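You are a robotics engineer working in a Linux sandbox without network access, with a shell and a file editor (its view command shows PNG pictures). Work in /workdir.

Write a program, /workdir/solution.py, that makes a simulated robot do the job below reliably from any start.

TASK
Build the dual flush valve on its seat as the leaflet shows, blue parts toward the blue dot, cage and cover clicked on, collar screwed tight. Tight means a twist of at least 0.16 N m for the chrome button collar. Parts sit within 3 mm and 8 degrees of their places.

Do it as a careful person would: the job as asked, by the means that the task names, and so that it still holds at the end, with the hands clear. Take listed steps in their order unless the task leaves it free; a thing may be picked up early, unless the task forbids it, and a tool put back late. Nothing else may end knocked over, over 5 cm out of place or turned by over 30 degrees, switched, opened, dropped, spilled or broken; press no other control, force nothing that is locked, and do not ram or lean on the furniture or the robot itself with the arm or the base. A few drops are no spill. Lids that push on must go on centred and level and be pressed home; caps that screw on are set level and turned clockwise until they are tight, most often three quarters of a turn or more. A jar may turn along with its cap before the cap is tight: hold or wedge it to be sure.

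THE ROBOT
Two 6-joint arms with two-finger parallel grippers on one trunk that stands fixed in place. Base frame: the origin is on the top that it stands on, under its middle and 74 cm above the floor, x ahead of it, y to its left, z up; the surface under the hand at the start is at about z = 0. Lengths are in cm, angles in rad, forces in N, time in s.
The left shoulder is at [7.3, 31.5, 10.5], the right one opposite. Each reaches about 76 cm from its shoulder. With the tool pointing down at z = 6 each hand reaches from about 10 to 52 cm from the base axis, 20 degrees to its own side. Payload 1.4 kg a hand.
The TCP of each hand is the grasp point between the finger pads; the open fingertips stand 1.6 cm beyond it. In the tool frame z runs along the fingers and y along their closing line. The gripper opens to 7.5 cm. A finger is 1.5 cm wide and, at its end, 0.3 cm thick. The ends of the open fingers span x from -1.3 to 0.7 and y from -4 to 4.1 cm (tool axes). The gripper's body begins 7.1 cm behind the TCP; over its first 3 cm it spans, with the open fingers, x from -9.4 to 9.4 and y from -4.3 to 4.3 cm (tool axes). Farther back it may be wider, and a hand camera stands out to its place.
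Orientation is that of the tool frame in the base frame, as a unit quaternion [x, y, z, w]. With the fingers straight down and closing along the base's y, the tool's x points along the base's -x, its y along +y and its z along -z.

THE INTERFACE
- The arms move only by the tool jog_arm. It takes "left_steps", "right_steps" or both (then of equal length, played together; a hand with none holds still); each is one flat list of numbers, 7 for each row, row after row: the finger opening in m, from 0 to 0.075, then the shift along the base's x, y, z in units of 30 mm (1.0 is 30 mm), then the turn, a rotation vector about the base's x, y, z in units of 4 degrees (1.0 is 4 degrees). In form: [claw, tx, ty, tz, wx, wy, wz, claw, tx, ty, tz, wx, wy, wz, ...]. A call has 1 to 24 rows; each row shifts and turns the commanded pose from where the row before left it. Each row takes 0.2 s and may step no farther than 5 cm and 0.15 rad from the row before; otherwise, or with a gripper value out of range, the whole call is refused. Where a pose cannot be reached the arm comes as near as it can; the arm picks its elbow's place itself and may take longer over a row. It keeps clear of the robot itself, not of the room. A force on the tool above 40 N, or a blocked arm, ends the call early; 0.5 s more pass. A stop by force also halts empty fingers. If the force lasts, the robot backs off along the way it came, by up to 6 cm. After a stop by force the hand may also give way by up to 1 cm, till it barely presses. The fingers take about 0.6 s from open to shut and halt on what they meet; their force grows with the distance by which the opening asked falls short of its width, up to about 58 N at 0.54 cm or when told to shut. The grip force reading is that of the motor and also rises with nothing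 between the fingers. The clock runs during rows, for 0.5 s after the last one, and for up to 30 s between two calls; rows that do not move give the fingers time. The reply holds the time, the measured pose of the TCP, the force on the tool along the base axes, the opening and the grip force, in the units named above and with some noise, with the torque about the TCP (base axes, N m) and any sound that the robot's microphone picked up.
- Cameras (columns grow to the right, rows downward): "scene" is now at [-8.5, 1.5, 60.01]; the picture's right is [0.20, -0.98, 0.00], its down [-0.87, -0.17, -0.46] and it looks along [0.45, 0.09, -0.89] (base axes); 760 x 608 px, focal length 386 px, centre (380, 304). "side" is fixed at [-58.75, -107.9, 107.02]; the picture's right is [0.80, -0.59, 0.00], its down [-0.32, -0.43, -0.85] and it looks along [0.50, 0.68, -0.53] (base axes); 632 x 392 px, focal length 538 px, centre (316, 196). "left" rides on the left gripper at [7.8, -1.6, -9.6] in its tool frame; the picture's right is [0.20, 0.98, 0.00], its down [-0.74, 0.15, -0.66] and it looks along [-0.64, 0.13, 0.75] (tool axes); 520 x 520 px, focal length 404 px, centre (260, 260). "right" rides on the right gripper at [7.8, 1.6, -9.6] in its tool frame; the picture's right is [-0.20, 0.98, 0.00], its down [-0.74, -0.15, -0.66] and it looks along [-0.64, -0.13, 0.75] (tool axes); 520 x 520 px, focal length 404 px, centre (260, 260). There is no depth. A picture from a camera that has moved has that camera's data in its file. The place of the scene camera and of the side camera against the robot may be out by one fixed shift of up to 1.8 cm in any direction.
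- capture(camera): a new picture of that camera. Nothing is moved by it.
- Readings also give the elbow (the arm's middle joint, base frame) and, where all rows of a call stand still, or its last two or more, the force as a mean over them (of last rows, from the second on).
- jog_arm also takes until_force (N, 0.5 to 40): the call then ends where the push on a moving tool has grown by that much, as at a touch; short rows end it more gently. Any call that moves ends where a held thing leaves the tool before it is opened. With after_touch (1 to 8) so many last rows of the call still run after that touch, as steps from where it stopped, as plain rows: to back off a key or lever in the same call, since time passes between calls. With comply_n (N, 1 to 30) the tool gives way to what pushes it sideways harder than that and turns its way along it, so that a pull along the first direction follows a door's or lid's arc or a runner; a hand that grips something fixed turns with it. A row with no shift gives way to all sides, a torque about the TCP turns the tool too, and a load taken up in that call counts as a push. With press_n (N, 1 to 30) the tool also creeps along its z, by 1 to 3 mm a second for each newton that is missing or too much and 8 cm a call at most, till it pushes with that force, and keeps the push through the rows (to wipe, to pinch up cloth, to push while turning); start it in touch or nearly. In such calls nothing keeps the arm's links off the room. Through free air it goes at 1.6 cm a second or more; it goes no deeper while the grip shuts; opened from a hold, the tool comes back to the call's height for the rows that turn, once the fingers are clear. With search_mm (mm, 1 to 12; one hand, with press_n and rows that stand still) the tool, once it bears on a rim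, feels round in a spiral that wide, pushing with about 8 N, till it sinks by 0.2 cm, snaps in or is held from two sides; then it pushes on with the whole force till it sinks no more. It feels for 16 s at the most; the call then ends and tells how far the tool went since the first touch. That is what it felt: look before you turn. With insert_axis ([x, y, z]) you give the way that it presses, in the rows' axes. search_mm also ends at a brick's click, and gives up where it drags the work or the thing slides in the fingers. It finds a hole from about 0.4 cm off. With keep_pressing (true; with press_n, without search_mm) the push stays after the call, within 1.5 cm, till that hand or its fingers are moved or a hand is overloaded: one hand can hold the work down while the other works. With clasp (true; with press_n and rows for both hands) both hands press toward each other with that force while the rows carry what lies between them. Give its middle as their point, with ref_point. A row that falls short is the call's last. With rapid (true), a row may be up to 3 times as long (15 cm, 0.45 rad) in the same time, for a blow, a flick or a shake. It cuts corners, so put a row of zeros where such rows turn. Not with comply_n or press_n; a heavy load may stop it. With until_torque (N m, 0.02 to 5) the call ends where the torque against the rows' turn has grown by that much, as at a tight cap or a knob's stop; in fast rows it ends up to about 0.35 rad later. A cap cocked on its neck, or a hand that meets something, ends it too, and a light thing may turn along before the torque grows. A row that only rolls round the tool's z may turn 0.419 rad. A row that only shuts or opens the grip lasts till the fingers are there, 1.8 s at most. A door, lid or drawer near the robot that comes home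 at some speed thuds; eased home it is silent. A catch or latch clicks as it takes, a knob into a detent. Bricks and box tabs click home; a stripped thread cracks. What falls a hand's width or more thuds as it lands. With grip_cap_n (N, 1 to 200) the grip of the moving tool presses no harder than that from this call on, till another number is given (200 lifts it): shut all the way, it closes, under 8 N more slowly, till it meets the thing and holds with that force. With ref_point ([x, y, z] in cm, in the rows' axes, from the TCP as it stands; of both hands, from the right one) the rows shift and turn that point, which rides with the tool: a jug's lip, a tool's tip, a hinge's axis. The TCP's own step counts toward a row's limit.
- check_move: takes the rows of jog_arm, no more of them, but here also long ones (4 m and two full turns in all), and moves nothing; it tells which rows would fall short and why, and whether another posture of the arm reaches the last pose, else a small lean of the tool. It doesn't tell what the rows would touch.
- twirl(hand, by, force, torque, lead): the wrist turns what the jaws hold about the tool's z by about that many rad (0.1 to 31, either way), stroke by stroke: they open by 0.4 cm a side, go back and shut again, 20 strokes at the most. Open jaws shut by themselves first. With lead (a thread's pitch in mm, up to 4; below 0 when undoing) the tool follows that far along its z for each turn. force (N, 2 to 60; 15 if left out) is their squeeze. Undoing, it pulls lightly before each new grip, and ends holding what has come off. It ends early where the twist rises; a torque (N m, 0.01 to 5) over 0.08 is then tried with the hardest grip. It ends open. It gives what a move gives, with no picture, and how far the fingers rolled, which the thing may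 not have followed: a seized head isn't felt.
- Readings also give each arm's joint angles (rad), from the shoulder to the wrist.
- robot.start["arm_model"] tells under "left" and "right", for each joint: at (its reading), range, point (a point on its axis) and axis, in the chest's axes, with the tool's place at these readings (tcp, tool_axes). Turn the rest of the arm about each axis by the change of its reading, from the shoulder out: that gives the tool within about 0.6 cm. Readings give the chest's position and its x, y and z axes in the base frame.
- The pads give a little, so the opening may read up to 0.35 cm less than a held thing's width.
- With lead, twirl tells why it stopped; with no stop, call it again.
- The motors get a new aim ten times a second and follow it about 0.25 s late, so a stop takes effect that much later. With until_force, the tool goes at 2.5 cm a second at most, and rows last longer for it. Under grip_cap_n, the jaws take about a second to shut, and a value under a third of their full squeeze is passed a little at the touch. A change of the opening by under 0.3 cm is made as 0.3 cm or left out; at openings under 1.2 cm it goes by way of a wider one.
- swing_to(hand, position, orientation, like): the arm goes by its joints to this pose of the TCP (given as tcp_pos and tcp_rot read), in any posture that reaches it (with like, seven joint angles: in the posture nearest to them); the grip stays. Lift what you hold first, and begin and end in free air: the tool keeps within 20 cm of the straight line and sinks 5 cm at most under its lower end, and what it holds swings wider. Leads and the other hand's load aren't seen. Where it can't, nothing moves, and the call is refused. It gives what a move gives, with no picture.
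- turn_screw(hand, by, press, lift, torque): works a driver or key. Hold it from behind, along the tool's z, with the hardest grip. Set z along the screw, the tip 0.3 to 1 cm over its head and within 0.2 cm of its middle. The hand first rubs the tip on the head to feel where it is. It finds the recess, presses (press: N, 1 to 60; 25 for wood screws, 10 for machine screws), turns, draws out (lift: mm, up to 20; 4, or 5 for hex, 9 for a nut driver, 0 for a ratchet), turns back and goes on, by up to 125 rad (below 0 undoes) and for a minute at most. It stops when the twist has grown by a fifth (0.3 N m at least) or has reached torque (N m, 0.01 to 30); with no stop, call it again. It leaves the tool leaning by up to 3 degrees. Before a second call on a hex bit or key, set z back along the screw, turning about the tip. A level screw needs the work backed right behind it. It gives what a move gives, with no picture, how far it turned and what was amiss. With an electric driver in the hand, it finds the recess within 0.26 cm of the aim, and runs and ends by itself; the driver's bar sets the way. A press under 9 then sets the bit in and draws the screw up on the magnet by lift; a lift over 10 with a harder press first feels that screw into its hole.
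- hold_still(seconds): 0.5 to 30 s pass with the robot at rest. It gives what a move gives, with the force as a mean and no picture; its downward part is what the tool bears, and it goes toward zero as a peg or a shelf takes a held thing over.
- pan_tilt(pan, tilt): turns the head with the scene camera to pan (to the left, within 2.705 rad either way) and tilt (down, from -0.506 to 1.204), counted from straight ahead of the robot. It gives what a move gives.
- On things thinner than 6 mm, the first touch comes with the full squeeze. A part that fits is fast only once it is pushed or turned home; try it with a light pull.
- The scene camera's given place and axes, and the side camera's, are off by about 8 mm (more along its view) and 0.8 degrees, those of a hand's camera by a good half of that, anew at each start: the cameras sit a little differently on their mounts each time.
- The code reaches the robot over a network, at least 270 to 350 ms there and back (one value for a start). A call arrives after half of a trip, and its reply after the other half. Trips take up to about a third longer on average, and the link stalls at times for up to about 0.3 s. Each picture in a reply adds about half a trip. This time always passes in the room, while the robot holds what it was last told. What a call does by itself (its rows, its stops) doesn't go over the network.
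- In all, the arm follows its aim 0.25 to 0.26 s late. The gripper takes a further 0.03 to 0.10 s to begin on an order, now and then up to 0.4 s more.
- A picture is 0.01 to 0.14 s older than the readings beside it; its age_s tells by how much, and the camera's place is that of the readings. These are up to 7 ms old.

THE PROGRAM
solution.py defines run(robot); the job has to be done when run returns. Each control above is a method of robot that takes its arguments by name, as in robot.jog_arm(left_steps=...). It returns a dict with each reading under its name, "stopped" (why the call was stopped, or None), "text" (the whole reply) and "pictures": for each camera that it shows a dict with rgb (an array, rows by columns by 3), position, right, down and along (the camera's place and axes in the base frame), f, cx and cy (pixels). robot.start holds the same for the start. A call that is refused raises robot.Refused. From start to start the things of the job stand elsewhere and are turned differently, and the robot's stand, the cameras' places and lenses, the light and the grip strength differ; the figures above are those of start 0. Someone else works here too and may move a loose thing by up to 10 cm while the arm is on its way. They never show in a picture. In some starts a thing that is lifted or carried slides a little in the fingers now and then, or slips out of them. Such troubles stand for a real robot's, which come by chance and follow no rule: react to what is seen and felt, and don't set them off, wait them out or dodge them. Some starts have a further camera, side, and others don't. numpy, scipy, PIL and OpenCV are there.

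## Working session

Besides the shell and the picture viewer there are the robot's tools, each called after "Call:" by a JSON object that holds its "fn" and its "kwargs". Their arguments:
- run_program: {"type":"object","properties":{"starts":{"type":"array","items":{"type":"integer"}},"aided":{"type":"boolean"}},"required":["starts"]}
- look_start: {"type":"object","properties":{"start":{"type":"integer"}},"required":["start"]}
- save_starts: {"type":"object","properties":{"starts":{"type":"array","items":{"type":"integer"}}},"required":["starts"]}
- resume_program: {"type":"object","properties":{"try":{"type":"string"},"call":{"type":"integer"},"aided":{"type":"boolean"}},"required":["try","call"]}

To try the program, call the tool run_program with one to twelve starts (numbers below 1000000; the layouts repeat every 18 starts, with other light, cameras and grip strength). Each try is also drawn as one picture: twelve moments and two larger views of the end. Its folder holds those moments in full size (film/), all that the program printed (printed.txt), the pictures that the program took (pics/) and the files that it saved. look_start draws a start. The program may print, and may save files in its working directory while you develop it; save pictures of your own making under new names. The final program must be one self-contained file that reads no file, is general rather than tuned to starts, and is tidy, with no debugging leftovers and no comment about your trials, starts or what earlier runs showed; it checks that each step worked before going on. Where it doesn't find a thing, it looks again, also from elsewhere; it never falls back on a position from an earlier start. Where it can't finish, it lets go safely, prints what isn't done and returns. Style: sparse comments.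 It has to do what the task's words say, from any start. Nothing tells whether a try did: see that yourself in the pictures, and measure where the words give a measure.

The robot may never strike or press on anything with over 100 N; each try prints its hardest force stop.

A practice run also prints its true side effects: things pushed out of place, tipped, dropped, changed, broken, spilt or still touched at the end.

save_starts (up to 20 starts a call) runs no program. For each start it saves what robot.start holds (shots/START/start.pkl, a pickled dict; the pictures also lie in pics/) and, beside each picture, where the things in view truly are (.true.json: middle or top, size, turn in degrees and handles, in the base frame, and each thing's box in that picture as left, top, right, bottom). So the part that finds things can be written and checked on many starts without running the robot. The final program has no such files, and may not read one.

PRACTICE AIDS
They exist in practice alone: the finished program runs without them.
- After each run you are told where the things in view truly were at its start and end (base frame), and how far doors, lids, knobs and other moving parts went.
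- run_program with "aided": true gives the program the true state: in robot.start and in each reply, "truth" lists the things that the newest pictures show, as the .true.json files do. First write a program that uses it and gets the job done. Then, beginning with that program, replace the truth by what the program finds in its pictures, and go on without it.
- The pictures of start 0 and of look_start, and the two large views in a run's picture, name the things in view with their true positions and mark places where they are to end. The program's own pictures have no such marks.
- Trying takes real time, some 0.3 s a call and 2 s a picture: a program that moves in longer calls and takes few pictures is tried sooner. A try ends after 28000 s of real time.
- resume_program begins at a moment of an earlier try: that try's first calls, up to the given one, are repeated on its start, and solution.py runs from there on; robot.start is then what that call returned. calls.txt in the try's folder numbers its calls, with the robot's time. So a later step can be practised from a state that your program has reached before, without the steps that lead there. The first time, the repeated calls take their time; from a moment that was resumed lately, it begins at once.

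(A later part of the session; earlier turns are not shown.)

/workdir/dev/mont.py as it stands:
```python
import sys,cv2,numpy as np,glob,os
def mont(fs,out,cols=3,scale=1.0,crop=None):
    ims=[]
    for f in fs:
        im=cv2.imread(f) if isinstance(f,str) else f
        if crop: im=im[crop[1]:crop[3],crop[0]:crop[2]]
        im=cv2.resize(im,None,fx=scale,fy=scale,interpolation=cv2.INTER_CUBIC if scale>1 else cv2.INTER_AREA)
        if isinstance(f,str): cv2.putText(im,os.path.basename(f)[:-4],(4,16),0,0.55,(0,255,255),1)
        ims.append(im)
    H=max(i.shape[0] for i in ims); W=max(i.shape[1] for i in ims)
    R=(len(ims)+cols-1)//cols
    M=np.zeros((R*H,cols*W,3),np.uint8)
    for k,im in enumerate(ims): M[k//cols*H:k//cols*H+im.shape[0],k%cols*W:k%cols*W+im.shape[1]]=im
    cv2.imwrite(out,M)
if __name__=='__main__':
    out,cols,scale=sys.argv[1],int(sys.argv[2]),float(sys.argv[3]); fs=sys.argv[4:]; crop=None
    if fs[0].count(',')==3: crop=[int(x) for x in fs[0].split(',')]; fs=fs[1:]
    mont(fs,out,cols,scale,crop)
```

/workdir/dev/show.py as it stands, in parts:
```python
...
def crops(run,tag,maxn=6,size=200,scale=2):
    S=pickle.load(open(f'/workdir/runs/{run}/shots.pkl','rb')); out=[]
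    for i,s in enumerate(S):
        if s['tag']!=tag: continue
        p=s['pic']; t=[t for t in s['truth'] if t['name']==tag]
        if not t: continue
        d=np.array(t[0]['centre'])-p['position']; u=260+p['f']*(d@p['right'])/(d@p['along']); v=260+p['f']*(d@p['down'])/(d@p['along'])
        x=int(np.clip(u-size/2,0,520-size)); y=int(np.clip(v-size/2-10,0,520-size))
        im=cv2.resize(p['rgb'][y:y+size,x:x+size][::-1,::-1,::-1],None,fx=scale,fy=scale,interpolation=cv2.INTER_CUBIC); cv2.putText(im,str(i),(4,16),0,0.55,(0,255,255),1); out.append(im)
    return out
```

View /workdir/v/b.png

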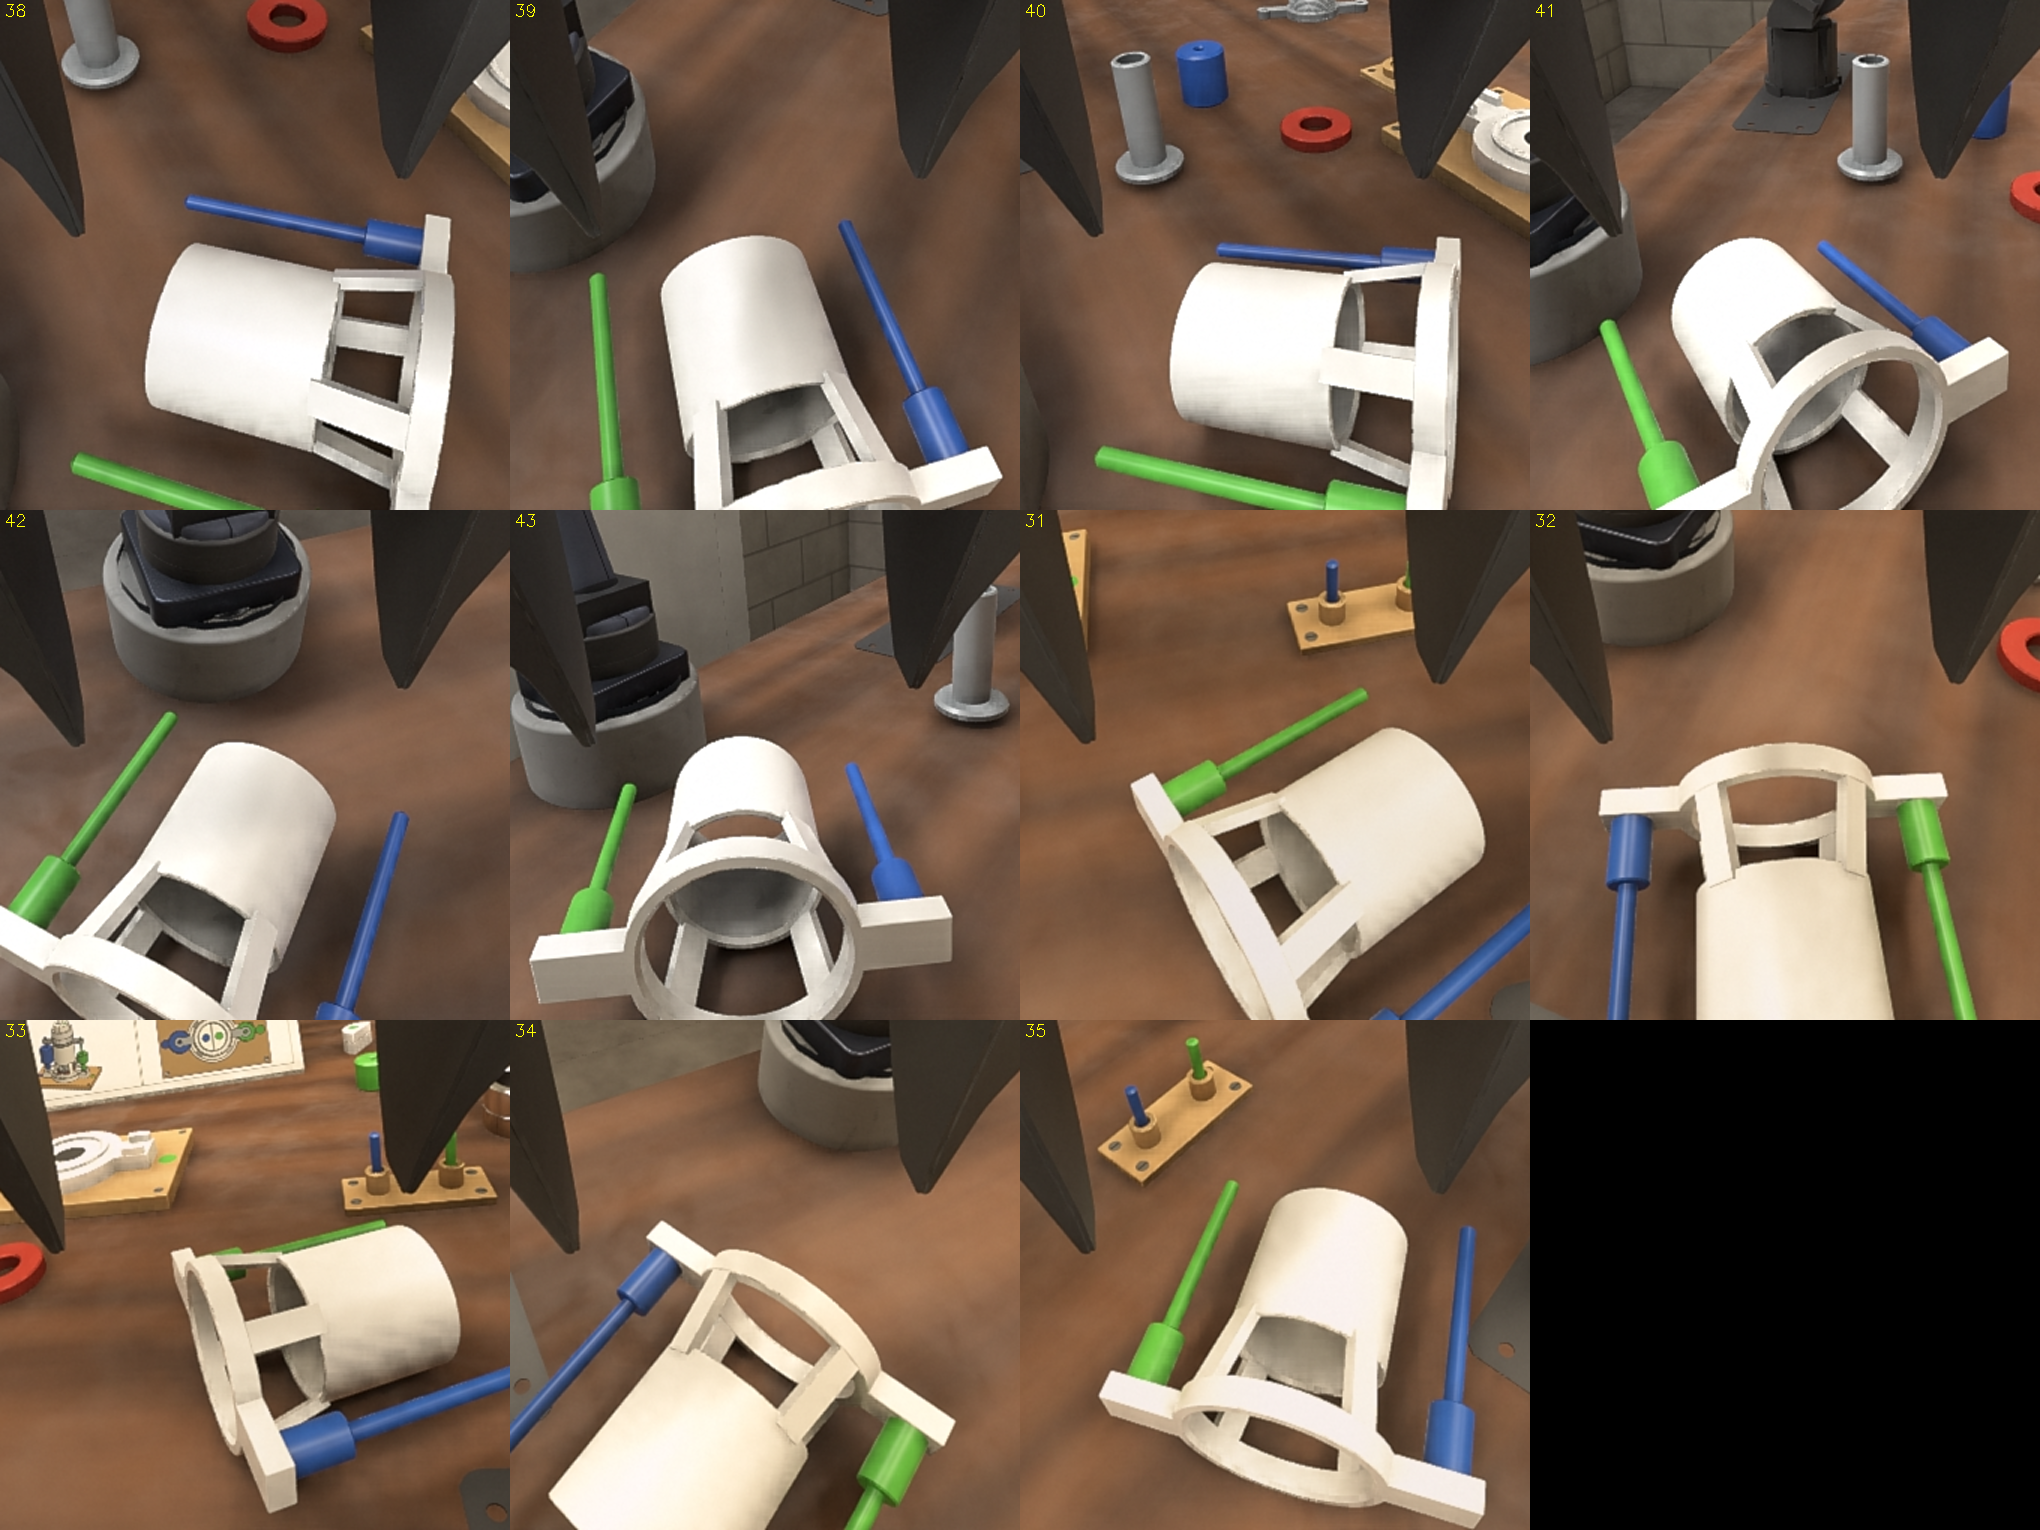

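```bash
cd /workdir; mkdir -p src; cat > src/a_geom.py <<'E'
"""Builds the dual flush valve with two arms, guided by 3D models fitted to the pictures. Lengths in cm."""
import cv2
import numpy as np
from scipy.spatial import ConvexHull

cv2.setNumThreads(1)
PI = np.pi
DEG = PI / 180
UP = np.array([0.0, 0.0, 1.0])


# ---------------------------------------------------------------- geometry

def rot(w):
    return cv2.Rodrigues(np.asarray(w, float))[0]


def rotvec(R):
    v = np.array([R[2, 1] - R[1, 2], R[0, 2] - R[2, 0], R[1, 0] - R[0, 1]]) / 2
    s, c = norm(v), (R[0, 0] + R[1, 1] + R[2, 2] - 1) / 2
    if s > 1e-6:
        return v * (np.arctan2(s, c) / s)
    return v if c > 0 else cv2.Rodrigues(np.ascontiguousarray(R))[0].ravel()


def rx(a):
    c, s = np.cos(a), np.sin(a)
    return np.array([[1, 0, 0], [0, c, -s], [0, s, c]])


def ry(a):
    c, s = np.cos(a), np.sin(a)
    return np.array([[c, 0, s], [0, 1, 0], [-s, 0, c]])


def rz(a):
    c, s = np.cos(a), np.sin(a)
    return np.array([[c, -s, 0], [s, c, 0], [0, 0, 1]])


def pose(R=None, p=(0, 0, 0)):
    T = np.eye(4)
    T[:3, 3] = p
    if R is not None:
        T[:3, :3] = R
    return T


def shift(x=0.0, y=0.0, z=0.0):
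    return pose(None, (x, y, z))


def inv(T):
    return pose(T[:3, :3].T, -T[:3, :3].T @ T[:3, 3])


def move(T, P):
    return np.asarray(P, float) @ T[:3, :3].T + T[:3, 3]


def nudge(T, d):
    """T shifted by d[:3] and turned about its own origin by d[3:], in base axes."""
    return pose(rot(d[3:]) @ T[:3, :3], T[:3, 3] + d[:3])


def gap(A, B):
    """The nudge that takes A to B."""
    return np.concatenate([B[:3, 3] - A[:3, 3], rotvec(B[:3, :3] @ A[:3, :3].T)])


def norm(v):
    return float(np.sqrt(np.dot(v, v)))


def unit(v):
    v = np.asarray(v, float)
    return v / (np.linalg.norm(v, axis=-1, keepdims=True) + 1e-12)


def wrap(a, period=2 * PI):
    return (a + period / 2) % period - period / 2


def yaw_of(T):
    return np.arctan2(T[1, 0], T[0, 0])


def lean_of(T):
    return np.arccos(np.clip(T[2, 2], -1, 1))


def turn_onto(a, b):
    v = np.cross(a, b)
    return rot(unit(v) * np.arctan2(norm(v), np.dot(a, b)))


def quat_matrix(q):
    q = unit(q) * (1 if q[3] >= 0 else -1)
    return rot(unit(q[:3]) * 2 * np.arctan2(norm(q[:3]), q[3]))


E
cat > src/b_shape.py <<'E'
# ---------------------------------------------------------------- solid models

TABLE, WOOD, WHITE, GREY, BLACK, RED, GREEN, BLUE, CHROME, STEEL, FINGER = range(11)
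# log(R/G), log(G/B) and log brightness of each material in a balanced picture
TINT = np.array([[0.35, 0.28, 0.0], [0.24, 0.52, 0.55], [0.03, 0.05, 0.8], [0.02, 0.03, 0.35], [0.0, 0.0, -0.8],
                 [1.15, 0.2, 0.0], [-0.62, 0.9, 0.1], [-0.62, -0.72, -0.1], [0.15, 0.12, 0.0], [0.0, 0.0, 0.3],
                 [0.03, 0.03, -0.8]])


class Shape:
    """A solid made of turned profiles and convex blocks; it can be hit by rays and lists its edges."""

    def __init__(self):
        self.cones, self.flats, self.blocks, self.rings, self.lines = [], [], [], [], []

    def turned(self, material, profile, at=(0.0, 0.0)):
        """profile: (radius, height) corners, with the solid on the left going along it."""
        for (r0, z0), (r1, z1) in zip(profile, profile[1:]):
            (self.flats if z0 == z1 else self.cones).append([*at, r0, z0, r1, z1, material])
        self.rings += [[*at, r, z] for r, z in dict.fromkeys(profile) if r > 0]
        return self

    def disc(self, material, at, r, z):
        return self.turned(material, [(r, z + 0.004), (0, z + 0.004)], at)

    def block(self, material, bottom, top):
        """A convex block between two matching polygons."""
        bottom, top = np.array(bottom, float), np.array(top, float)
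        planes = ConvexHull(np.vstack([bottom, top])).equations
        self.blocks.append((planes[np.unique(planes.round(5) + 0.0, axis=0, return_index=True)[1]], material))
        for ends in ((bottom, np.roll(bottom, 1, 0)), (top, np.roll(top, 1, 0)), (bottom, top)):
            self.lines += list(zip(*ends))
        return self

    def prism(self, material, outline, z0, z1):
        return self.block(material, [(*p, z0) for p in outline], [(*p, z1) for p in outline])

    def box(self, material, x0, x1, y0, y1, z0, z1):
        return self.prism(material, [(x0, y0), (x1, y0), (x1, y1), (x0, y1)], z0, z1)

    def done(self, step=0.3):
        self.step = step
        self.cones, self.flats = (np.array(a, float).reshape(-1, 7) for a in (self.cones, self.flats))
        points, tangents = [], []
        for x, y, r, z in self.rings:
            n = int(np.clip(2 * PI * round(r, 1) / step, 12, 72))
            a = (np.arange(n) + 0.5) * 2 * PI / n
            points.append(np.c_[x + r * np.cos(a), y + r * np.sin(a), np.full(n, z)])
            tangents.append(np.c_[-np.sin(a), np.cos(a), np.zeros(n)] * 2 * PI * r / n)
        for a, b in self.lines:
            n = max(1, int(round(norm(b - a), 1) / step + 0.37))
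            points.append(a + np.outer((np.arange(n) + 0.5) / n, b - a))
            tangents.append(np.tile((b - a) / n, (n, 1)))
        self.points, self.tangents = np.vstack(points), np.vstack(tangents)
        low, high = self.points.min(0), self.points.max(0)
        self.middle = (low + high) / 2
        self.radius = np.linalg.norm(self.points - self.middle, axis=1).max() + 0.2
        counts = [max(1, int(round(abs(c[5] - c[3]), 1) / step + 0.37)) for c in self.cones]
        self.wall = np.repeat(np.arange(len(counts)), counts).astype(int)
        self.wall_at = np.concatenate([(np.arange(n) + 0.5) / n for n in counts] + [[]])
        self.wall_step = 1 / np.repeat(counts, counts).astype(float)
        if self.blocks:
            most = max(len(p) for p, _ in self.blocks)
            self.planes = np.array([p[np.arange(most) % len(p)] for p, _ in self.blocks])
            self.block_material = np.array([m for _, m in self.blocks])
        return self

    def edges(self, eye):
        """Points on the creases and on the outlines seen from eye, with their spacing along the edge."""
        x, y, r0, z0, r1, z1, _ = self.cones[self.wall].T
        ex, ey = eye[0] - x, eye[1] - y
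        c = (r0 + (r1 - r0) / (z1 - z0) * (eye[2] - z0)) / (np.hypot(ex, ey) + 1e-9)
        r, z = r0 + (r1 - r0) * self.wall_at, z0 + (z1 - z0) * self.wall_at
        points, tangents = [self.points], [self.tangents]
        for side in (-1, 1):
            a = np.arctan2(ey, ex) + side * np.arccos(np.clip(c, -1, 1))
            points.append(np.c_[x + r * np.cos(a), y + r * np.sin(a), z])
            along = np.c_[(r1 - r0) * np.cos(a), (r1 - r0) * np.sin(a), z1 - z0]
            tangents.append(along * (self.wall_step * (np.abs(c) < 1))[:, None])
        return np.vstack(points), np.vstack(tangents)

    def hit(self, eye, rays):
        """Distance, material and normal where each unit ray first meets the solid."""
        rows = np.arange(len(rays))
        dist, material, normal = np.full(len(rays), np.inf), np.zeros(len(rays), int), np.zeros((len(rays), 3))
        dx, dy, dz = rays.T[:, :, None]

        def keep(t, materials, normal_at):
            k = t.argmin(1)
            m = t[rows, k] < dist
            dist[m], material[m] = t[rows, k][m], materials[k[m]]
            normal[m] = normal_at(m, k[m], eye + rays[m] * dist[m, None])

        with np.errstate(all="ignore"):
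            if len(self.cones):
                x, y, r0, z0, r1, z1, m = self.cones.T
                slope, ox, oy = (r1 - r0) / (z1 - z0), eye[0] - x, eye[1] - y
                rho = r0 + slope * (eye[2] - z0)
                a = dx * dx + dy * dy - (slope * dz) ** 2
                b = ox * dx + oy * dy - slope * rho * dz
                t = (-b - np.sign(z1 - z0) * np.sqrt(b * b - a * (ox * ox + oy * oy - rho * rho))) / a
                s = (eye[2] - z0 + t * dz) / (z1 - z0)
                keep(np.where((s >= 0) & (s <= 1) & (t > 0), t, np.inf), m,
                     lambda _, k, p: unit(np.c_[unit(p[:, :2] - self.cones[k, :2]), -slope[k]])
                     * np.sign(z1 - z0)[k, None])
            if len(self.flats):
                x, y, r0, z, r1, _, m = self.flats.T
                t = (z - eye[2]) / dz
                rr = (eye[0] - x + t * dx) ** 2 + (eye[1] - y + t * dy) ** 2
                keep(np.where(((rr - r0 * r0) * (rr - r1 * r1) <= 0) & (t > 0), t, np.inf), m,
                     lambda _, k, p: np.outer(np.sign(r0 - r1)[k], UP))
            if self.blocks:
                facing = (rays @ self.planes[..., :3].reshape(-1, 3).T).reshape(len(rays), *self.planes.shape[:2])
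                t = -(self.planes[..., :3] @ eye + self.planes[..., 3]) / facing
                entry = np.where(facing < 0, t, -np.inf)
                near, far = entry.max(2), np.where(facing >= 0, t, np.inf).min(2)
                keep(np.where((near < far) & (near > 0), near, np.inf), self.block_material,
                     lambda m, k, p: self.planes[k, entry[rows[m], k].argmax(1), :3])
        return dist, material, normal


class Body:
    """A shape at a pose in the base frame."""

    def __init__(self, shape, T):
        self.shape, self.T = shape, T


def cast(bodies, eye, rays):
    """Distance, material, normal and body index where rays first meet the bodies or else the table."""
    dist = np.where(rays[:, 2] < -1e-3, (eye[2] + 0.6) / np.maximum(-rays[:, 2], 1e-3), 1e4)
    material, normal, owner = np.zeros(len(rays), int), np.tile(UP, (len(rays), 1)), np.full(len(rays), -1)
    dist = np.maximum(dist, 1e3)
    for i, body in enumerate(bodies):
        to = move(body.T, body.shape.middle) - eye
        ahead = rays @ to
        k = np.flatnonzero((to @ to - ahead ** 2 < body.shape.radius ** 2) & (ahead > -body.shape.radius))
        for part in np.array_split(k, len(k) // 4000 + 1) if len(k) else ():
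            R = body.T[:3, :3]
            t, m, n = body.shape.hit((eye - body.T[:3, 3]) @ R, rays[part] @ R)
            closer = t < dist[part]
            j = part[closer]
            dist[j], material[j], normal[j], owner[j] = t[closer], m[closer], n[closer] @ R.T, i
    return dist, material, normal, owner


E
cat > src/d_fit.py <<'E'
# ---------------------------------------------------------------- fitting models to pictures

def tint(rgb):
    x = np.log(np.maximum(rgb, 0) + 8.0)
    return np.stack([x[..., 0] - x[..., 1], x[..., 1] - x[..., 2], x.mean(-1)], -1)


class View:
    """A picture with its camera's pose T, which a fit may refine."""

    def __init__(self, picture, T=None):
        self.rgb = np.ascontiguousarray(picture["rgb"])
        self.f, self.centre = picture["f"], np.array([picture["cx"], picture["cy"]]) - 0.5
        u, _, v = np.linalg.svd(np.array([picture["right"], picture["down"], picture["along"]], float).T)
        self.T = pose(u @ v, picture["position"]) if T is None else T
        self.size = np.array(self.rgb.shape[1::-1])
        self.smooth = cv2.GaussianBlur(self.rgb.astype(np.float32), (0, 0), 0.6)
        self.screens = []
        c = tint(self.smooth[::6, ::6].reshape(-1, 3))
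        brown = (np.abs(c[:, :2] - TINT[TABLE, :2]) < 0.2).all(1) & (c[:, 0] > 0.75 * c[:, 1])
        self.bias = np.array([0, 0, 4.5])
        if brown.sum() > 200:
            self.bias = np.median(c[brown], 0) - TINT[TABLE]

    def project(self, P):
        c = (np.asarray(P, float) - self.T[:3, 3]) @ self.T[:3, :3]
        return self.centre + self.f * c[..., :2] / np.maximum(c[..., 2:], 0.5)

    def rays(self, px):
        d = (np.asarray(px, float) - self.centre) / self.f
        return unit(np.concatenate([d, np.ones(d.shape[:-1] + (1,))], -1)) @ self.T[:3, :3].T

    def ground(self, px, z=0.0):
        d = self.rays(px)
        return self.T[:3, 3] + d * ((z - self.T[2, 3]) / np.minimum(d[..., 2:], -1e-3))

    def inside(self, px, border=2):
        return ((px > border) & (px < self.size - 1 - border)).all(-1)

    def sample(self, px):
        px = np.asarray(px, np.float32)
        flat = px.reshape(len(px), -1, 2)
        return cv2.remap(self.smooth, flat, None, cv2.INTER_LINEAR, borderMode=cv2.BORDER_REPLICATE).reshape(
            px.shape[:-1] + (3,))

    def scenery(self, bodies):
        return list(bodies) + [Body(shape, self.T @ T) for shape, T in self.screens]


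class Edges:
    """The visible edges of one body in one view, and the picture's edges that may match them."""

    def __init__(self, view, body, bodies):
        self.view, self.body = view, body
        eye = view.T[:3, 3]
        local, along = body.shape.edges(move(inv(body.T), eye))
        P = move(body.T, local)
        px = view.project(P)
        step = (view.project(P + 0.01 * along @ body.T[:3, :3].T) - px) * 100
        length = np.linalg.norm(step, axis=1)
        k = np.flatnonzero(view.inside(px, 3) & (length > 0.25) & ((P - eye) @ view.T[:3, 2] > 2))
        scenery = view.scenery(bodies)
        depth = np.linalg.norm(P[k] - eye, axis=1)
        seen = cast(scenery, eye, unit(P[k] - eye))[0] > depth - 0.05
        k, depth = k[seen], depth[seen]
        across = unit(step[k])[:, ::-1] * [1, -1]
        reach = np.minimum(0.5, 0.03 * view.f / depth)[:, None]
        (da, ma, na, _), (db, mb, nb, _) = (cast(scenery, eye, view.rays(px[k] + s * reach * across)) for s in (-1, 1))
        apart = np.abs(da - db) > 0.5
        real = ((ma != mb) | apart | ((na * nb).sum(1) < 0.85)) & (np.minimum(da, db) > depth - 0.6)
        self.index, self.local, self.px, self.across = k[real], local[k[real]], px[k[real]], across[real]
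        self.sides = np.c_[ma, mb][real]
        self.front = (db < da)[real].astype(int)
        self.apart = apart[real]
        self.rise = (nb[:, 2] - na[:, 2])[real]
        plain = (ma == mb)[real]
        self.weight = np.minimum(length[self.index] / 4, 1.5) * np.where(plain, 0.35, 1.0)

    def strength(self, colours, spread):
        """How well colour profiles across the edges (last but one axis) look like these edges at each step."""
        d = np.diff(colours, axis=-2)
        light = d.mean(-1)
        size = np.sqrt(light ** 2 + ((d - light[..., None]) ** 2).sum(-1))
        c = tint(colours) - self.view.bias
        n = colours.shape[-2]
        at = np.arange(n - 1)
        a, b = c[:, np.maximum(at - spread + 1, 0)], c[:, np.minimum(at + spread, n - 1)]
        want_a, want_b = TINT[self.sides[:, 0]][:, None], TINT[self.sides[:, 1]][:, None]
        scale = np.array([1, 1, 0.3])
        want, got = (want_b - want_a) * scale, (b - a) * scale
        share = (want * got).sum(-1) / ((want ** 2).sum(-1) + 1e-6)
        plain = (self.sides[:, 0] == self.sides[:, 1])[:, None]
        shiny = (self.sides == CHROME).any(1)[:, None]
        shade = np.where((self.rise[:, None] * light < 0) & (np.abs(self.rise) > 0.45)[:, None], 0.35, 1.0)
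        fit = np.where(shiny, 0.8, np.where(plain, shade, np.clip(share / 0.4, 0.06, 1)))
        off = [np.linalg.norm((x - w)[..., :2], axis=-1) / (0.22 + 0.5 * np.linalg.norm(w[..., :2], axis=-1))
               for x, w in ((a, want_a), (b, want_b))]
        own = np.where(plain, np.maximum(*off), np.where(self.front[:, None] == 0, *off))
        fit = fit * np.where(shiny, 1.0, 1 / (1 + own ** 4))
        contrast = (np.abs(got[..., 2]) / 0.3 + np.linalg.norm(got[..., :2], axis=-1))
        contrast = np.minimum(contrast, size * 2 * spread / (colours[:, 1:].mean(-1) + 8) * 2)
        return size, fit * contrast ** 2 / (contrast ** 2 + 0.15 ** 2)

    def search(self, reach):
        """Keeps the best few edges within reach pixels across each model edge."""
        s = np.arange(-reach - 1.5, reach + 1.6, 0.5)
        line = self.px[:, None] + s[None, :, None] * self.across[:, None]
        side = self.across[:, None, ::-1] * [1, -1]
        colours = sum(self.view.sample(line + t * side) for t in (-1.2, 0, 1.2)) / 3
        size, score = self.strength(colours, 3)
        size = cv2.GaussianBlur(size, (3, 1), 0)
        low, mid, high = size[:, :-2], size[:, 1:-1], size[:, 2:]
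        score = np.where((mid > low) & (mid >= high), score[:, 1:-1], 0)
        where = (s[1:-2] + 0.25) + 0.25 * (low - high) / np.minimum(low - 2 * mid + high, -1e-6)
        best = np.argsort(-score * np.exp(-(where / (2 * reach)) ** 2), 1)[:, :4]
        self.score = np.take_along_axis(score, best, 1)
        self.offset = np.where(self.score > 0, np.take_along_axis(where, best, 1), 99.0)

    def misses(self):
        px = self.view.project(move(self.body.T, self.local))
        return self.offset - ((px - self.px) * self.across).sum(1)[:, None]

    def matched(self, blur):
        """Offset of each point to its likeliest edge, and the weight of that match."""
        miss = self.misses()
        w = self.score * np.exp(-0.5 * (miss / blur) ** 2)
        total = w.sum(1)
        return (w * miss).sum(1) / (total + 1e-9), self.weight * total / (total + 0.15)

    def slopes(self):
        """How the points move across their edges with a nudge of the body and of the camera."""
        view = self.view
        P = move(self.body.T, self.local)
        c = (P - view.T[:3, 3]) @ view.T[:3, :3]
        g = np.c_[self.across, -(self.across * c[:, :2]).sum(1) / c[:, 2]] * (view.f / c[:, 2:]) @ view.T[:3, :3].T
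        return np.c_[g, np.cross(P - self.body.T[:3, 3], g)], -np.c_[g, np.cross(P - view.T[:3, 3], g)]

    def support(self, blur=1.0):
        """The share of the model's edges that the picture bears out, and how much edge there is."""
        if not len(self.local):
            return 0.0, 0.0
        best = (self.score * np.exp(-0.5 * (self.misses() / blur) ** 2)).max(1)
        return float(best @ self.weight / self.weight.sum()), float(self.weight.sum())

    def best_shift(self, reach, step=1.0, most=160):
        """The shift of the whole outline in the picture, within reach pixels, that fits best."""
        k = np.argsort(-self.weight * (1 + 0.8 * np.sin(np.arange(len(self.weight)) * 2.4)))[:most]
        few = object.__new__(Edges)
        few.view = self.view
        for name in ("px", "across", "sides", "front", "rise", "weight"):
            setattr(few, name, getattr(self, name)[k])
        g = np.arange(-reach, reach + 0.1, step)
        shifts = np.stack(np.meshgrid(g, g), -1).reshape(-1, 2)
        shifts = shifts[np.linalg.norm(shifts, axis=1) <= reach]
        side = few.across[:, ::-1] * [1, -1]
        lanes = np.arange(-reach, reach + 2.9, 3.0)
        s = np.arange(-reach - 3, reach + 3.1, 1.0)
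        maps = []
        for lane in lanes:
            line = (few.px + lane * side)[:, None] + s[None, :, None] * few.across[:, None]
            maps.append(few.strength(self.view.sample(line), 2)[1])
        maps = np.stack(maps, 1).astype(np.float32)
        maps = cv2.GaussianBlur(maps.reshape(-1, len(s) - 1), (0, 0), sigmaX=max(1.0, reach / 14), sigmaY=0.01)
        maps = maps.reshape(len(k), len(lanes), -1)
        i = np.rint((side @ shifts.T + reach) / 3).astype(int)
        j = np.rint(few.across @ shifts.T + reach + 2.5).astype(int)
        total = few.weight @ maps[np.arange(len(k))[:, None], i, j] / few.weight.sum()
        best = np.argmax(total * (1 - 0.15 * (shifts ** 2).sum(1) / reach ** 2))
        return shifts[best], float(total[best])


class Tie:
    """A belief that thing.T @ handle lies at expected in the frame of base (or the base frame), within spread."""

    def __init__(self, thing, spread, base=None, handle=None, expected=None):
        self.thing, self.base, self.spread = thing, base, np.asarray(spread, float)
        self.handle = np.eye(4) if handle is None else handle
        self.expected = self.now() if expected is None else expected

    def now(self):
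        T = self.thing.T @ self.handle
        return T if self.base is None else inv(self.base.T) @ T

    def linear(self):
        """The scaled error along the expected frame's axes, and its slopes for both ends."""
        want = self.expected if self.base is None else self.base.T @ self.expected
        got = self.thing.T @ self.handle
        axes = np.kron(np.eye(2), want[:3, :3].T) / self.spread[:, None]
        slopes = {}
        for end, sign in ((self.thing, 1), (self.base, -1)):
            if end is not None:
                J = np.eye(6)
                J[:3, 3:] = np.cross(np.eye(3), got[:3, 3] - end.T[:3, 3]).T
                slopes[id(end)] = sign * axes @ J
        return axes @ gap(want, got), slopes


def spread(length, angle):
    return np.r_[np.broadcast_to(length, 3), np.broadcast_to(angle, 3) * DEG]


def fit(pairs, bodies, free, ties, reaches=(8, 4, 2.5), noise=1.0):
    """Moves the free views and bodies till the edges of each (view, body) pair match the pictures."""
    slot = {id(thing): slice(6 * i, 6 * i + 6) for i, thing in enumerate(free)}
    for reach in reaches:
        found = [Edges(view, body, bodies) for view, body in pairs]
        used = [e for e in found if len(e.local) > 3]
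        for e in used:
            e.search(reach)
        for blur in np.maximum(reach * np.array([0.6, 0.45, 0.33, 0.25, 0.25]), 0.7):
            H, g = np.eye(6 * len(free)) * 1e-4, np.zeros(6 * len(free))
            terms = []
            for e in used:
                miss, w = e.matched(blur)
                w = np.sqrt(w) / (noise * max(1.0, blur))
                terms.append((-miss * w, {id(end): J * w[:, None] for end, J in zip((e.body, e.view), e.slopes())}))
            for error, slopes in terms + [tie.linear() for tie in ties]:
                ends = [(slot[key], J) for key, J in slopes.items() if key in slot]
                for a, Ja in ends:
                    g[a] += Ja.T @ error
                    for b, Jb in ends:
                        H[a, b] += Ja.T @ Jb
            step = -np.linalg.solve(H, g)
            for thing in free:
                thing.T = nudge(thing.T, step[slot[id(thing)]])
    return found, np.linalg.inv(H)


E
cat > dev/models.py <<'E'
P0=dict(
 seat=dict(bx=7.7,by=5.2,bh=1.2,R=3.7,h=2.4,ro=2.9,ri=2.5,rh=2.85,ch=0.12,black=1.1,ex=6.0,ey=1.3,gx0=4.4,gx1=5.9,gy0=0.88,gy1=1.28,gh=2.95,dx=6.9,dr=0.7,sx=6.9,sy=4.4,sr=0.36),
)
def seat(p):
    s=Shape().box(WOOD,-p['bx'],p['bx'],-p['by'],p['by'],0,p['bh'])
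    s.turned(WHITE,[(p['R'],p['bh']),(p['R'],p['h']),(0,p['h'])])
    c=p['ch']
    s.turned(WHITE,[(p['ro'],p['h']),(p['ro'],p['rh']-c),(p['ro']-c,p['rh']),(p['ri']+c,p['rh']),(p['ri'],p['rh']-c),(p['ri'],p['h'])])
    s.disc(BLACK,(0,0),p['black'],p['h'])
    for a in (-1,1):
        s.box(WHITE,a*3,a*p['ex'],-p['ey'],p['ey'],p['bh'],p['h']-0.002)
        s.disc(BLUE if a>0 else GREEN,(a*p['dx'],0),p['dr'],p['bh'])
        for b in (-1,1):
            s.box(WHITE,a*p['gx0'],a*p['gx1'],b*p['gy0'],b*p['gy1'],p['h'],p['gh'])
            s.disc(STEEL,(a*p['sx'],b*p['sy']),p['sr'],p['bh'])
    return s.done(0.4)
E
cat > dev/lib.py <<'E'
import pickle,glob,json,time,sys,os
os.environ['OPENBLAS_NUM_THREADS']='1'
for f in ['a_geom','b_shape','d_fit']: exec(open(f'/workdir/src/{f}.py').read())
exec(open('/workdir/dev/models.py').read())
from mont import mont
np.set_printoptions(precision=2,suppress=True,linewidth=170)
def draw(view,found,scale=2,box=None,col=None):
    pts=np.vstack([e.view.project(move(e.body.T,e.local)) for e in found if e.view is view]+[np.zeros((0,2))])
    if box is None:
        lo=np.maximum(pts.min(0)-15,0).astype(int); hi=np.minimum(pts.max(0)+15,view.size).astype(int)
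    else: lo,hi=np.array(box[:2]),np.array(box[2:])
    im=cv2.resize(view.rgb[lo[1]:hi[1],lo[0]:hi[0],::-1],None,fx=scale,fy=scale,interpolation=cv2.INTER_CUBIC)
    for e in found:
        if e.view is not view or not len(e.local): continue
        px=e.view.project(move(e.body.T,e.local))
        ok=(e.score*np.exp(-0.5*(e.misses()/1.0)**2)).max(1)>0.25 if hasattr(e,'score') else np.ones(len(px),bool)
        for p,o in zip(px,ok):
            q=((p-lo+0.5)*scale-0.5)*16; cv2.circle(im,(int(q[0]),int(q[1])),20,(255,0,255) if o else (0,255,255),-1,cv2.LINE_AA,4)
    return im
E
cat > dev/t4.py <<'E'
from lib import *
S=pickle.load(open('../runs/004_start5/shots.pkl','rb'))
sh=seat(P0['seat']); ims=[]
for s in S[50:130:14]:
    v=View(s['pic']); b=Body(sh,pose(rz(PI/2),(29.3,5,0)))
    t=time.time()
    e=Edges(v,b,[b]); d,sc=e.best_shift(45,1.5); t1=time.time()-t
    c=move(b.T,sh.middle); v.T[:3,:3]=turn_onto(v.rays(v.project(c)+d),unit(c-v.T[:3,3]))@v.T[:3,:3]
    t=time.time();found,C=fit([(v,b)],[b],[v],[Tie(v,spread(1.5,5))],(12,8,4,2.5))
    print(d,sc,found[0].support(),v.bias,t1,time.time()-t); ims.append(draw(v,found,2.5))
mont(ims,'../v/a.png',3)
E
cd dev; python3 t4.py
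```

```text
[-13.5  -9. ] 0.21391460772004356 (0.37082467023618054, 536.6606014452348) [-0.11 -0.06  4.4 ] 0.12740707397460938 0.05000424385070801
[-10.5  -3. ] 0.17284928355680762 (0.3752885671346265, 491.40126258595166) [-0.09 -0.03  4.24] 0.12984323501586914 0.046614885330200195
[-31.5  -6. ] 0.2170646953905935 (0.3447039517807717, 409.10192881848275) [-0.13 -0.07  4.32] 0.11652493476867676 0.03715252876281738
[19.5 40.5] 0.16741731465189422 (0.3803482080638145, 489.5919568684818) [-0.06 -0.03  4.37] 0.11868596076965332 0.04612612724304199
[ 9.  31.5] 0.27139720105513193 (0.47640518636400675, 380.1921348167891) [-0.06 -0.04  4.37] 0.12006282806396484 0.04865837097167969
[-1.5 28.5] 0.2714331196634477 (0.46952247701720407, 414.09746633105976) [-0.07 -0.05  4.43] 0.12028193473815918 0.04641103744506836
```

View /workdir/v/a.png

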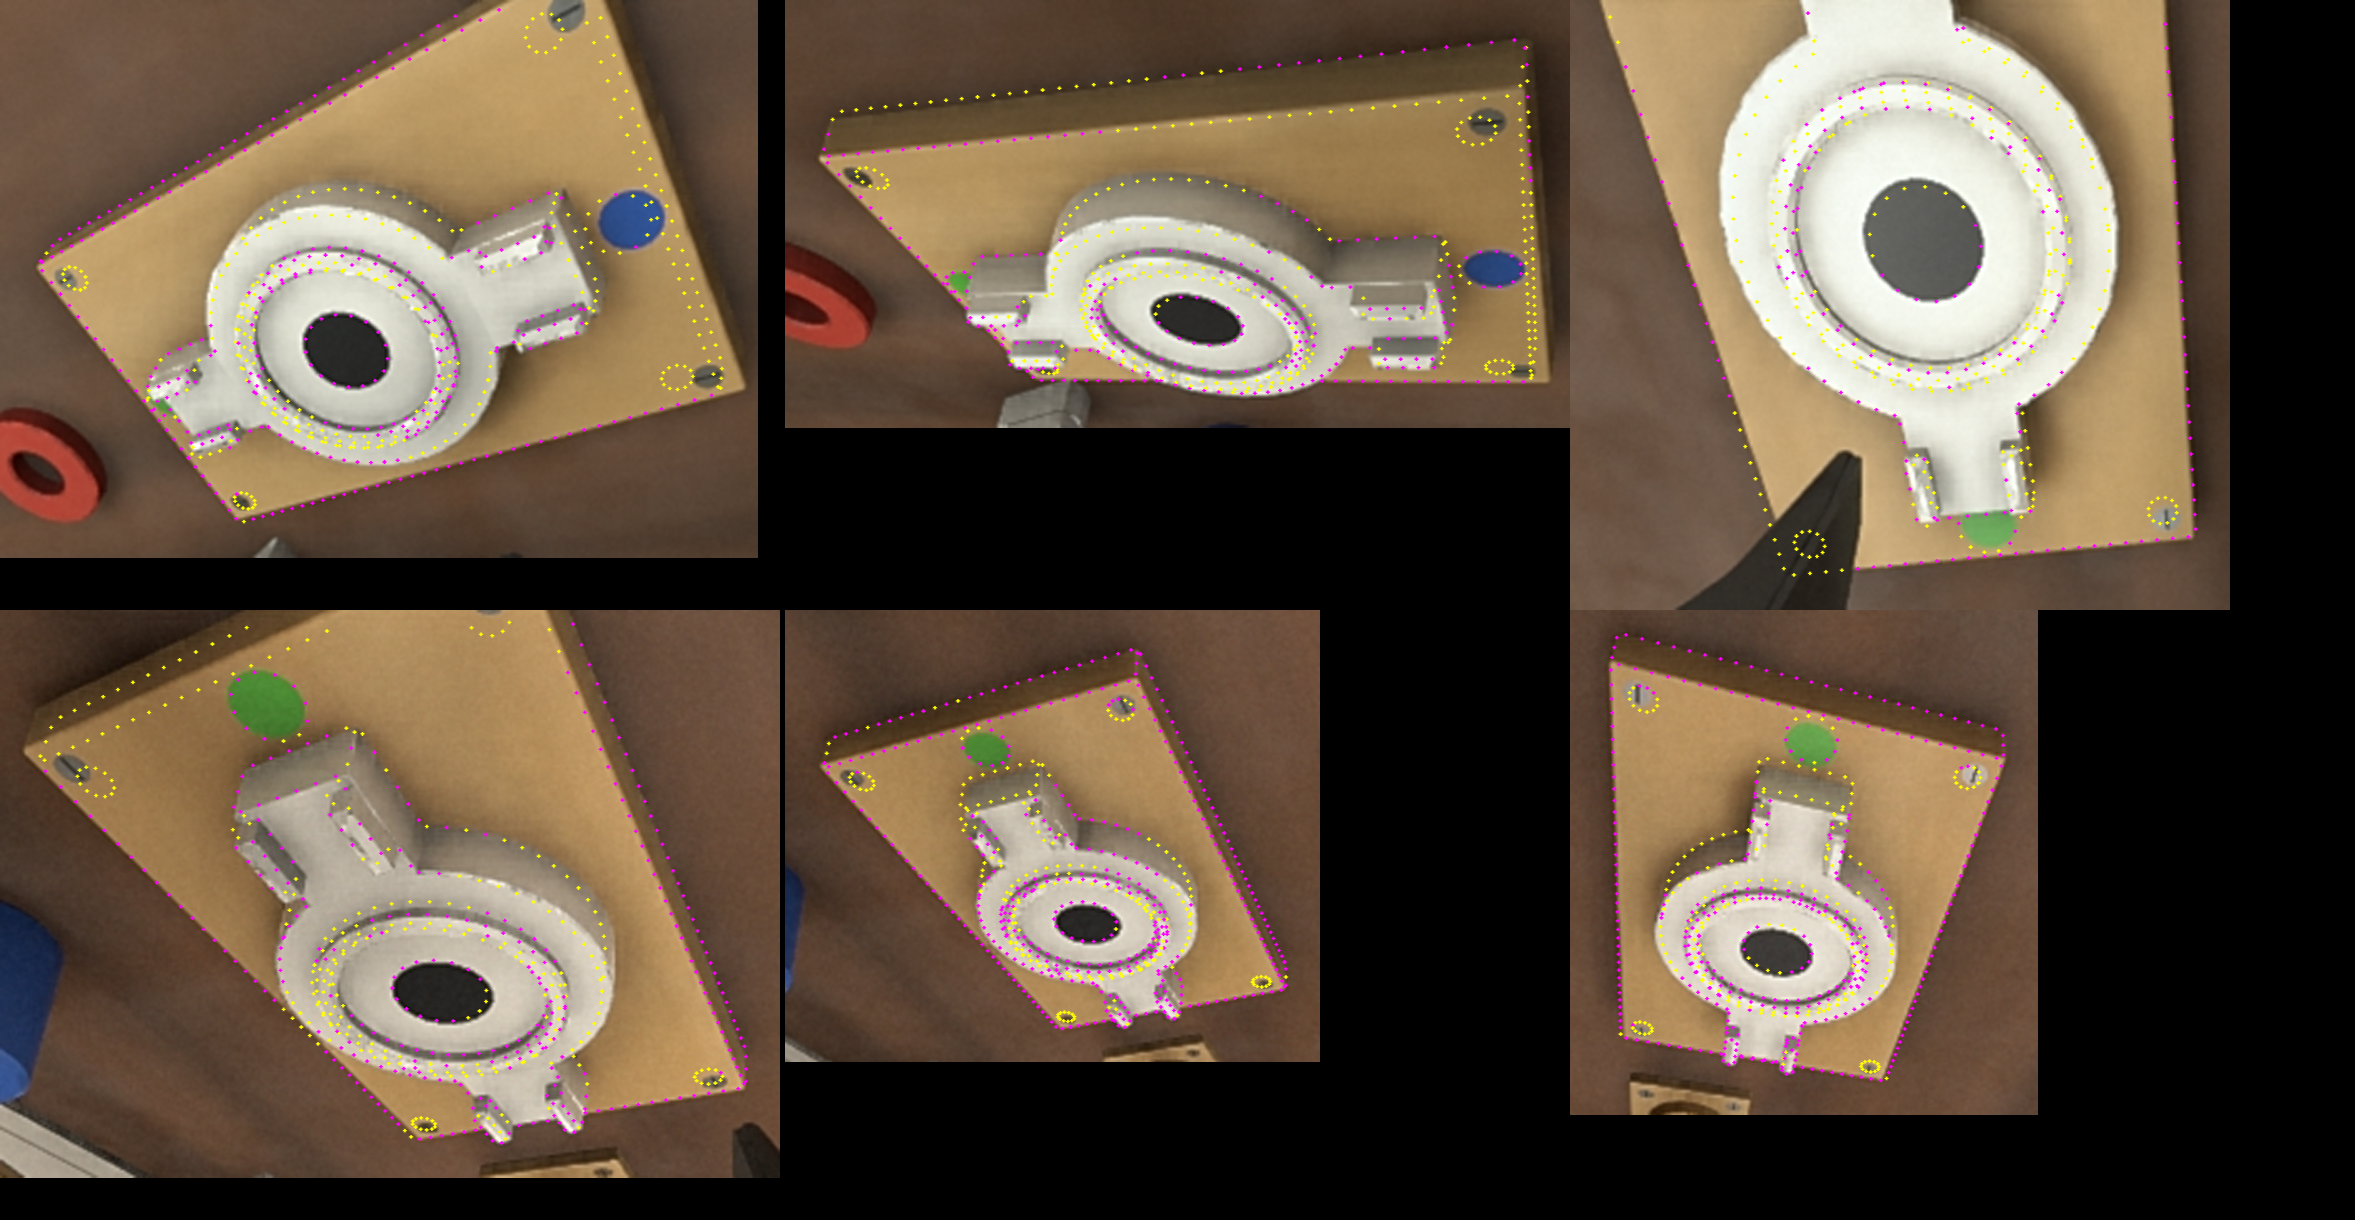

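```bash
cd /workdir/dev; cat >> lib.py <<'E'
def aim(v,b,bodies,reach=45,step=1.5):
    e=Edges(v,b,bodies)
    if len(e.local)<10: return 0
    d,sc=e.best_shift(reach,step)
    c=move(b.T,b.shape.middle); v.T=pose(turn_onto(v.rays(v.project(c)+d),unit(c-v.T[:3,3]))@v.T[:3,:3],v.T[:3,3])
    return sc
def ba(make,p,items,fixed=(),reaches=(8,6,4,3,2.5,2),extra=(),sp=0.3):
    """items: (view, body, ties, other bodies); views are free"""
    keys=[k for k in p if k not in fixed]; p0=dict(p); n=len(keys)
    for reach in reaches:
        sh=make(p); sh2=[make({**p,k:p[k]+1e-5}) for k in keys]
        data=[]
        for v,b,ties,others in items:
            b.shape=sh; e=Edges(v,b,[b]+others)
            if len(e.local)<10: continue
            e.search(reach); eye=move(inv(b.T),v.T[:3,3]); base=sh.edges(eye)[0]
            D=[]
            for s2 in sh2:
                q=s2.edges(eye)[0]
                D.append((q[e.index]-base[e.index])/1e-5 if q.shape==base.shape else np.zeros_like(e.local))
            data.append((e,np.stack(D,-1),ties))
        for blur in np.maximum(reach*np.array([0.6,0.45,0.33,0.25,0.25]),0.6):
            S=np.eye(n)/sp**2; gs=np.array([(p[k]-p0[k])/sp**2 for k in keys]); back=[]
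            for e,D,ties in data:
                miss,w=e.matched(blur); w=np.sqrt(w)/max(1,blur); Jb,Jv=e.slopes()
                Jp=np.einsum('ni,nik->nk',Jb[:,:3]@e.body.T[:3,:3],D)*w[:,None]; Jv=Jv*w[:,None]; r=-miss*w
                A=Jv.T@Jv; ga=Jv.T@r
                for t in ties:
                    er,sl=t.linear(); J=sl[id(e.view)]; A+=J.T@J; ga+=J.T@er
                B=Jv.T@Jp; Ai=np.linalg.inv(A)
                S+=Jp.T@Jp-B.T@Ai@B; gs+=Jp.T@r-B.T@Ai@ga; back.append((Ai,B,ga))
            dp=-np.linalg.solve(S,gs)
            for k,x in zip(keys,dp): p[k]+=x
            for (e,D,_),(Ai,B,ga) in zip(data,back):
                e.view.T=nudge(e.view.T,-Ai@(ga+B@dp)); e.local=e.local+D@dp
    sd=np.sqrt(np.diag(np.linalg.inv(S)))
    print(' '.join(f"{k}={p[k]:.3f}" + (f"(±{s:.2f})" if s>0.015 else '') for k,s in zip(keys,sd)))
    print('support',np.array([e.support()[0] for e,_,_ in data]))
    return [e for e,_,_ in data]
E
cat > t5.py <<'E'
from lib import *
p=dict(P0['seat'],bx=8,by=5.2,sx=7.2,sy=4.5,sr=0.33,dx=6.95,R=3.75)
items=[];meta=[]
for run in ['004_start5','004_start23']:
  S=pickle.load(open(f'../runs/{run}/shots.pkl','rb'))
  sh=seat(p)
  for s in S:
    if s['tag']=='step' and run!='004_start5': continue
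    v=View(s['pic']); b=Body(sh,pose(rz(PI/2),(29.3,5,0))); T0=v.T.copy()
    ties=[Tie(v,spread(1.5,5))]
    aim(v,b,[b],70,2)
    found,C=fit([(v,b)],[b],[v],ties,(12,8,4))
    if found[0].support()[0]>0.3: items.append((v,b,ties,[])); meta.append((run,s['cam'],s['tag'],s['state'],s['cmd'],T0))
    else: print('bad',run,s['cam'],found[0].support())
  del S
F=ba(seat,p,items,reaches=(8,6,4,3,3,2.5,2,2))
pickle.dump([(m,e.view.T,e.support()) for m,e in zip(meta,F)],open('cal1.pkl','wb'))
mont([draw(e.view,[e],2) for e in F[50::31]],'../v/a.png',3)
E
time python3 t5.py
```

```text
bad 004_start5 left (0.2631256339635198, 312.20676850768007)
bad 004_start5 right (0.23291776328796518, 528.6519773645786)
bad 004_start5 right (0.23917343227503632, 441.68121051040805)
bad 004_start23 left (0.2909598883500483, 407.82709639671145)
bad 004_start23 left (0.2538660861056882, 318.530180277438)
bx=8.363 by=5.297 bh=1.120 R=3.968 h=2.356 ro=2.997 ri=2.504 rh=2.624 ch=-0.000 black=1.190 ex=6.330 ey=1.301 gx0=4.495 gx1=6.145 gy0=0.850 gy1=1.305 gh=2.921 dx=7.356 dr=0.694 sx=7.672 sy=4.608 sr=0.335
support [0.71 0.7  0.7  0.69 0.7  0.7  0.69 0.69 0.69 0.68 0.67 0.67 0.67 0.67 0.66 0.66 0.67 0.68 0.69 0.69 0.7  0.69 0.71 0.71 0.71 0.73 0.76 0.77 0.78 0.78 0.78 0.79 0.8
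 0.79 0.79 0.78 0.78 0.76 0.75 0.74 0.73 0.72 0.7  0.71 0.7  0.71 0.7  0.71 0.72 0.66 0.67 0.67 0.65 0.66 0.66 0.68 0.68 0.69 0.67 0.67 0.65 0.69 0.63 0.68 0.64 0.64
 0.7  0.73 0.74 0.72 0.72 0.71 0.74 0.72 0.7  0.72 0.77 0.69 0.66 0.64 0.34 0.68 0.66 0.6  0.63 0.64 0.61 0.54 0.63 0.7  0.65 0.66 0.67 0.66 0.7  0.67 0.7  0.67 0.72
 0.68 0.71 0.72 0.7  0.68 0.66 0.62 0.63 0.65 0.65 0.62 0.6  0.65 0.65 0.63 0.68 0.7  0.67 0.61 0.64 0.66 0.61 0.61 0.63 0.68 0.69 0.65 0.68 0.7  0.77 0.7  0.67 0.63
 0.76 0.74 0.73 0.75 0.68 0.71 0.67 0.69 0.7  0.68 0.66 0.71 0.72 0.73 0.71 0.7  0.72 0.62 0.68 0.64 0.63 0.74 0.75 0.74 0.73 0.73 0.74 0.76 0.75 0.74 0.75 0.75 0.68
 0.68 0.64 0.64 0.7  0.67 0.27 0.64 0.64 0.59 0.67 0.63 0.66 0.68 0.67 0.67 0.7  0.69 0.73 0.64 0.7  0.72 0.68 0.69 0.68 0.66 0.64 0.64 0.63 0.6  0.61 0.62 0.57 0.62
 0.61 0.61 0.67 0.67 0.67 0.63 0.62 0.65 0.59 0.6  0.67 0.68 0.67 0.64 0.68 0.64 0.72 0.73 0.75 0.74 0.7  0.62]
real	1m39.198s
user	1m35.845s
sys	0m2.272s
```

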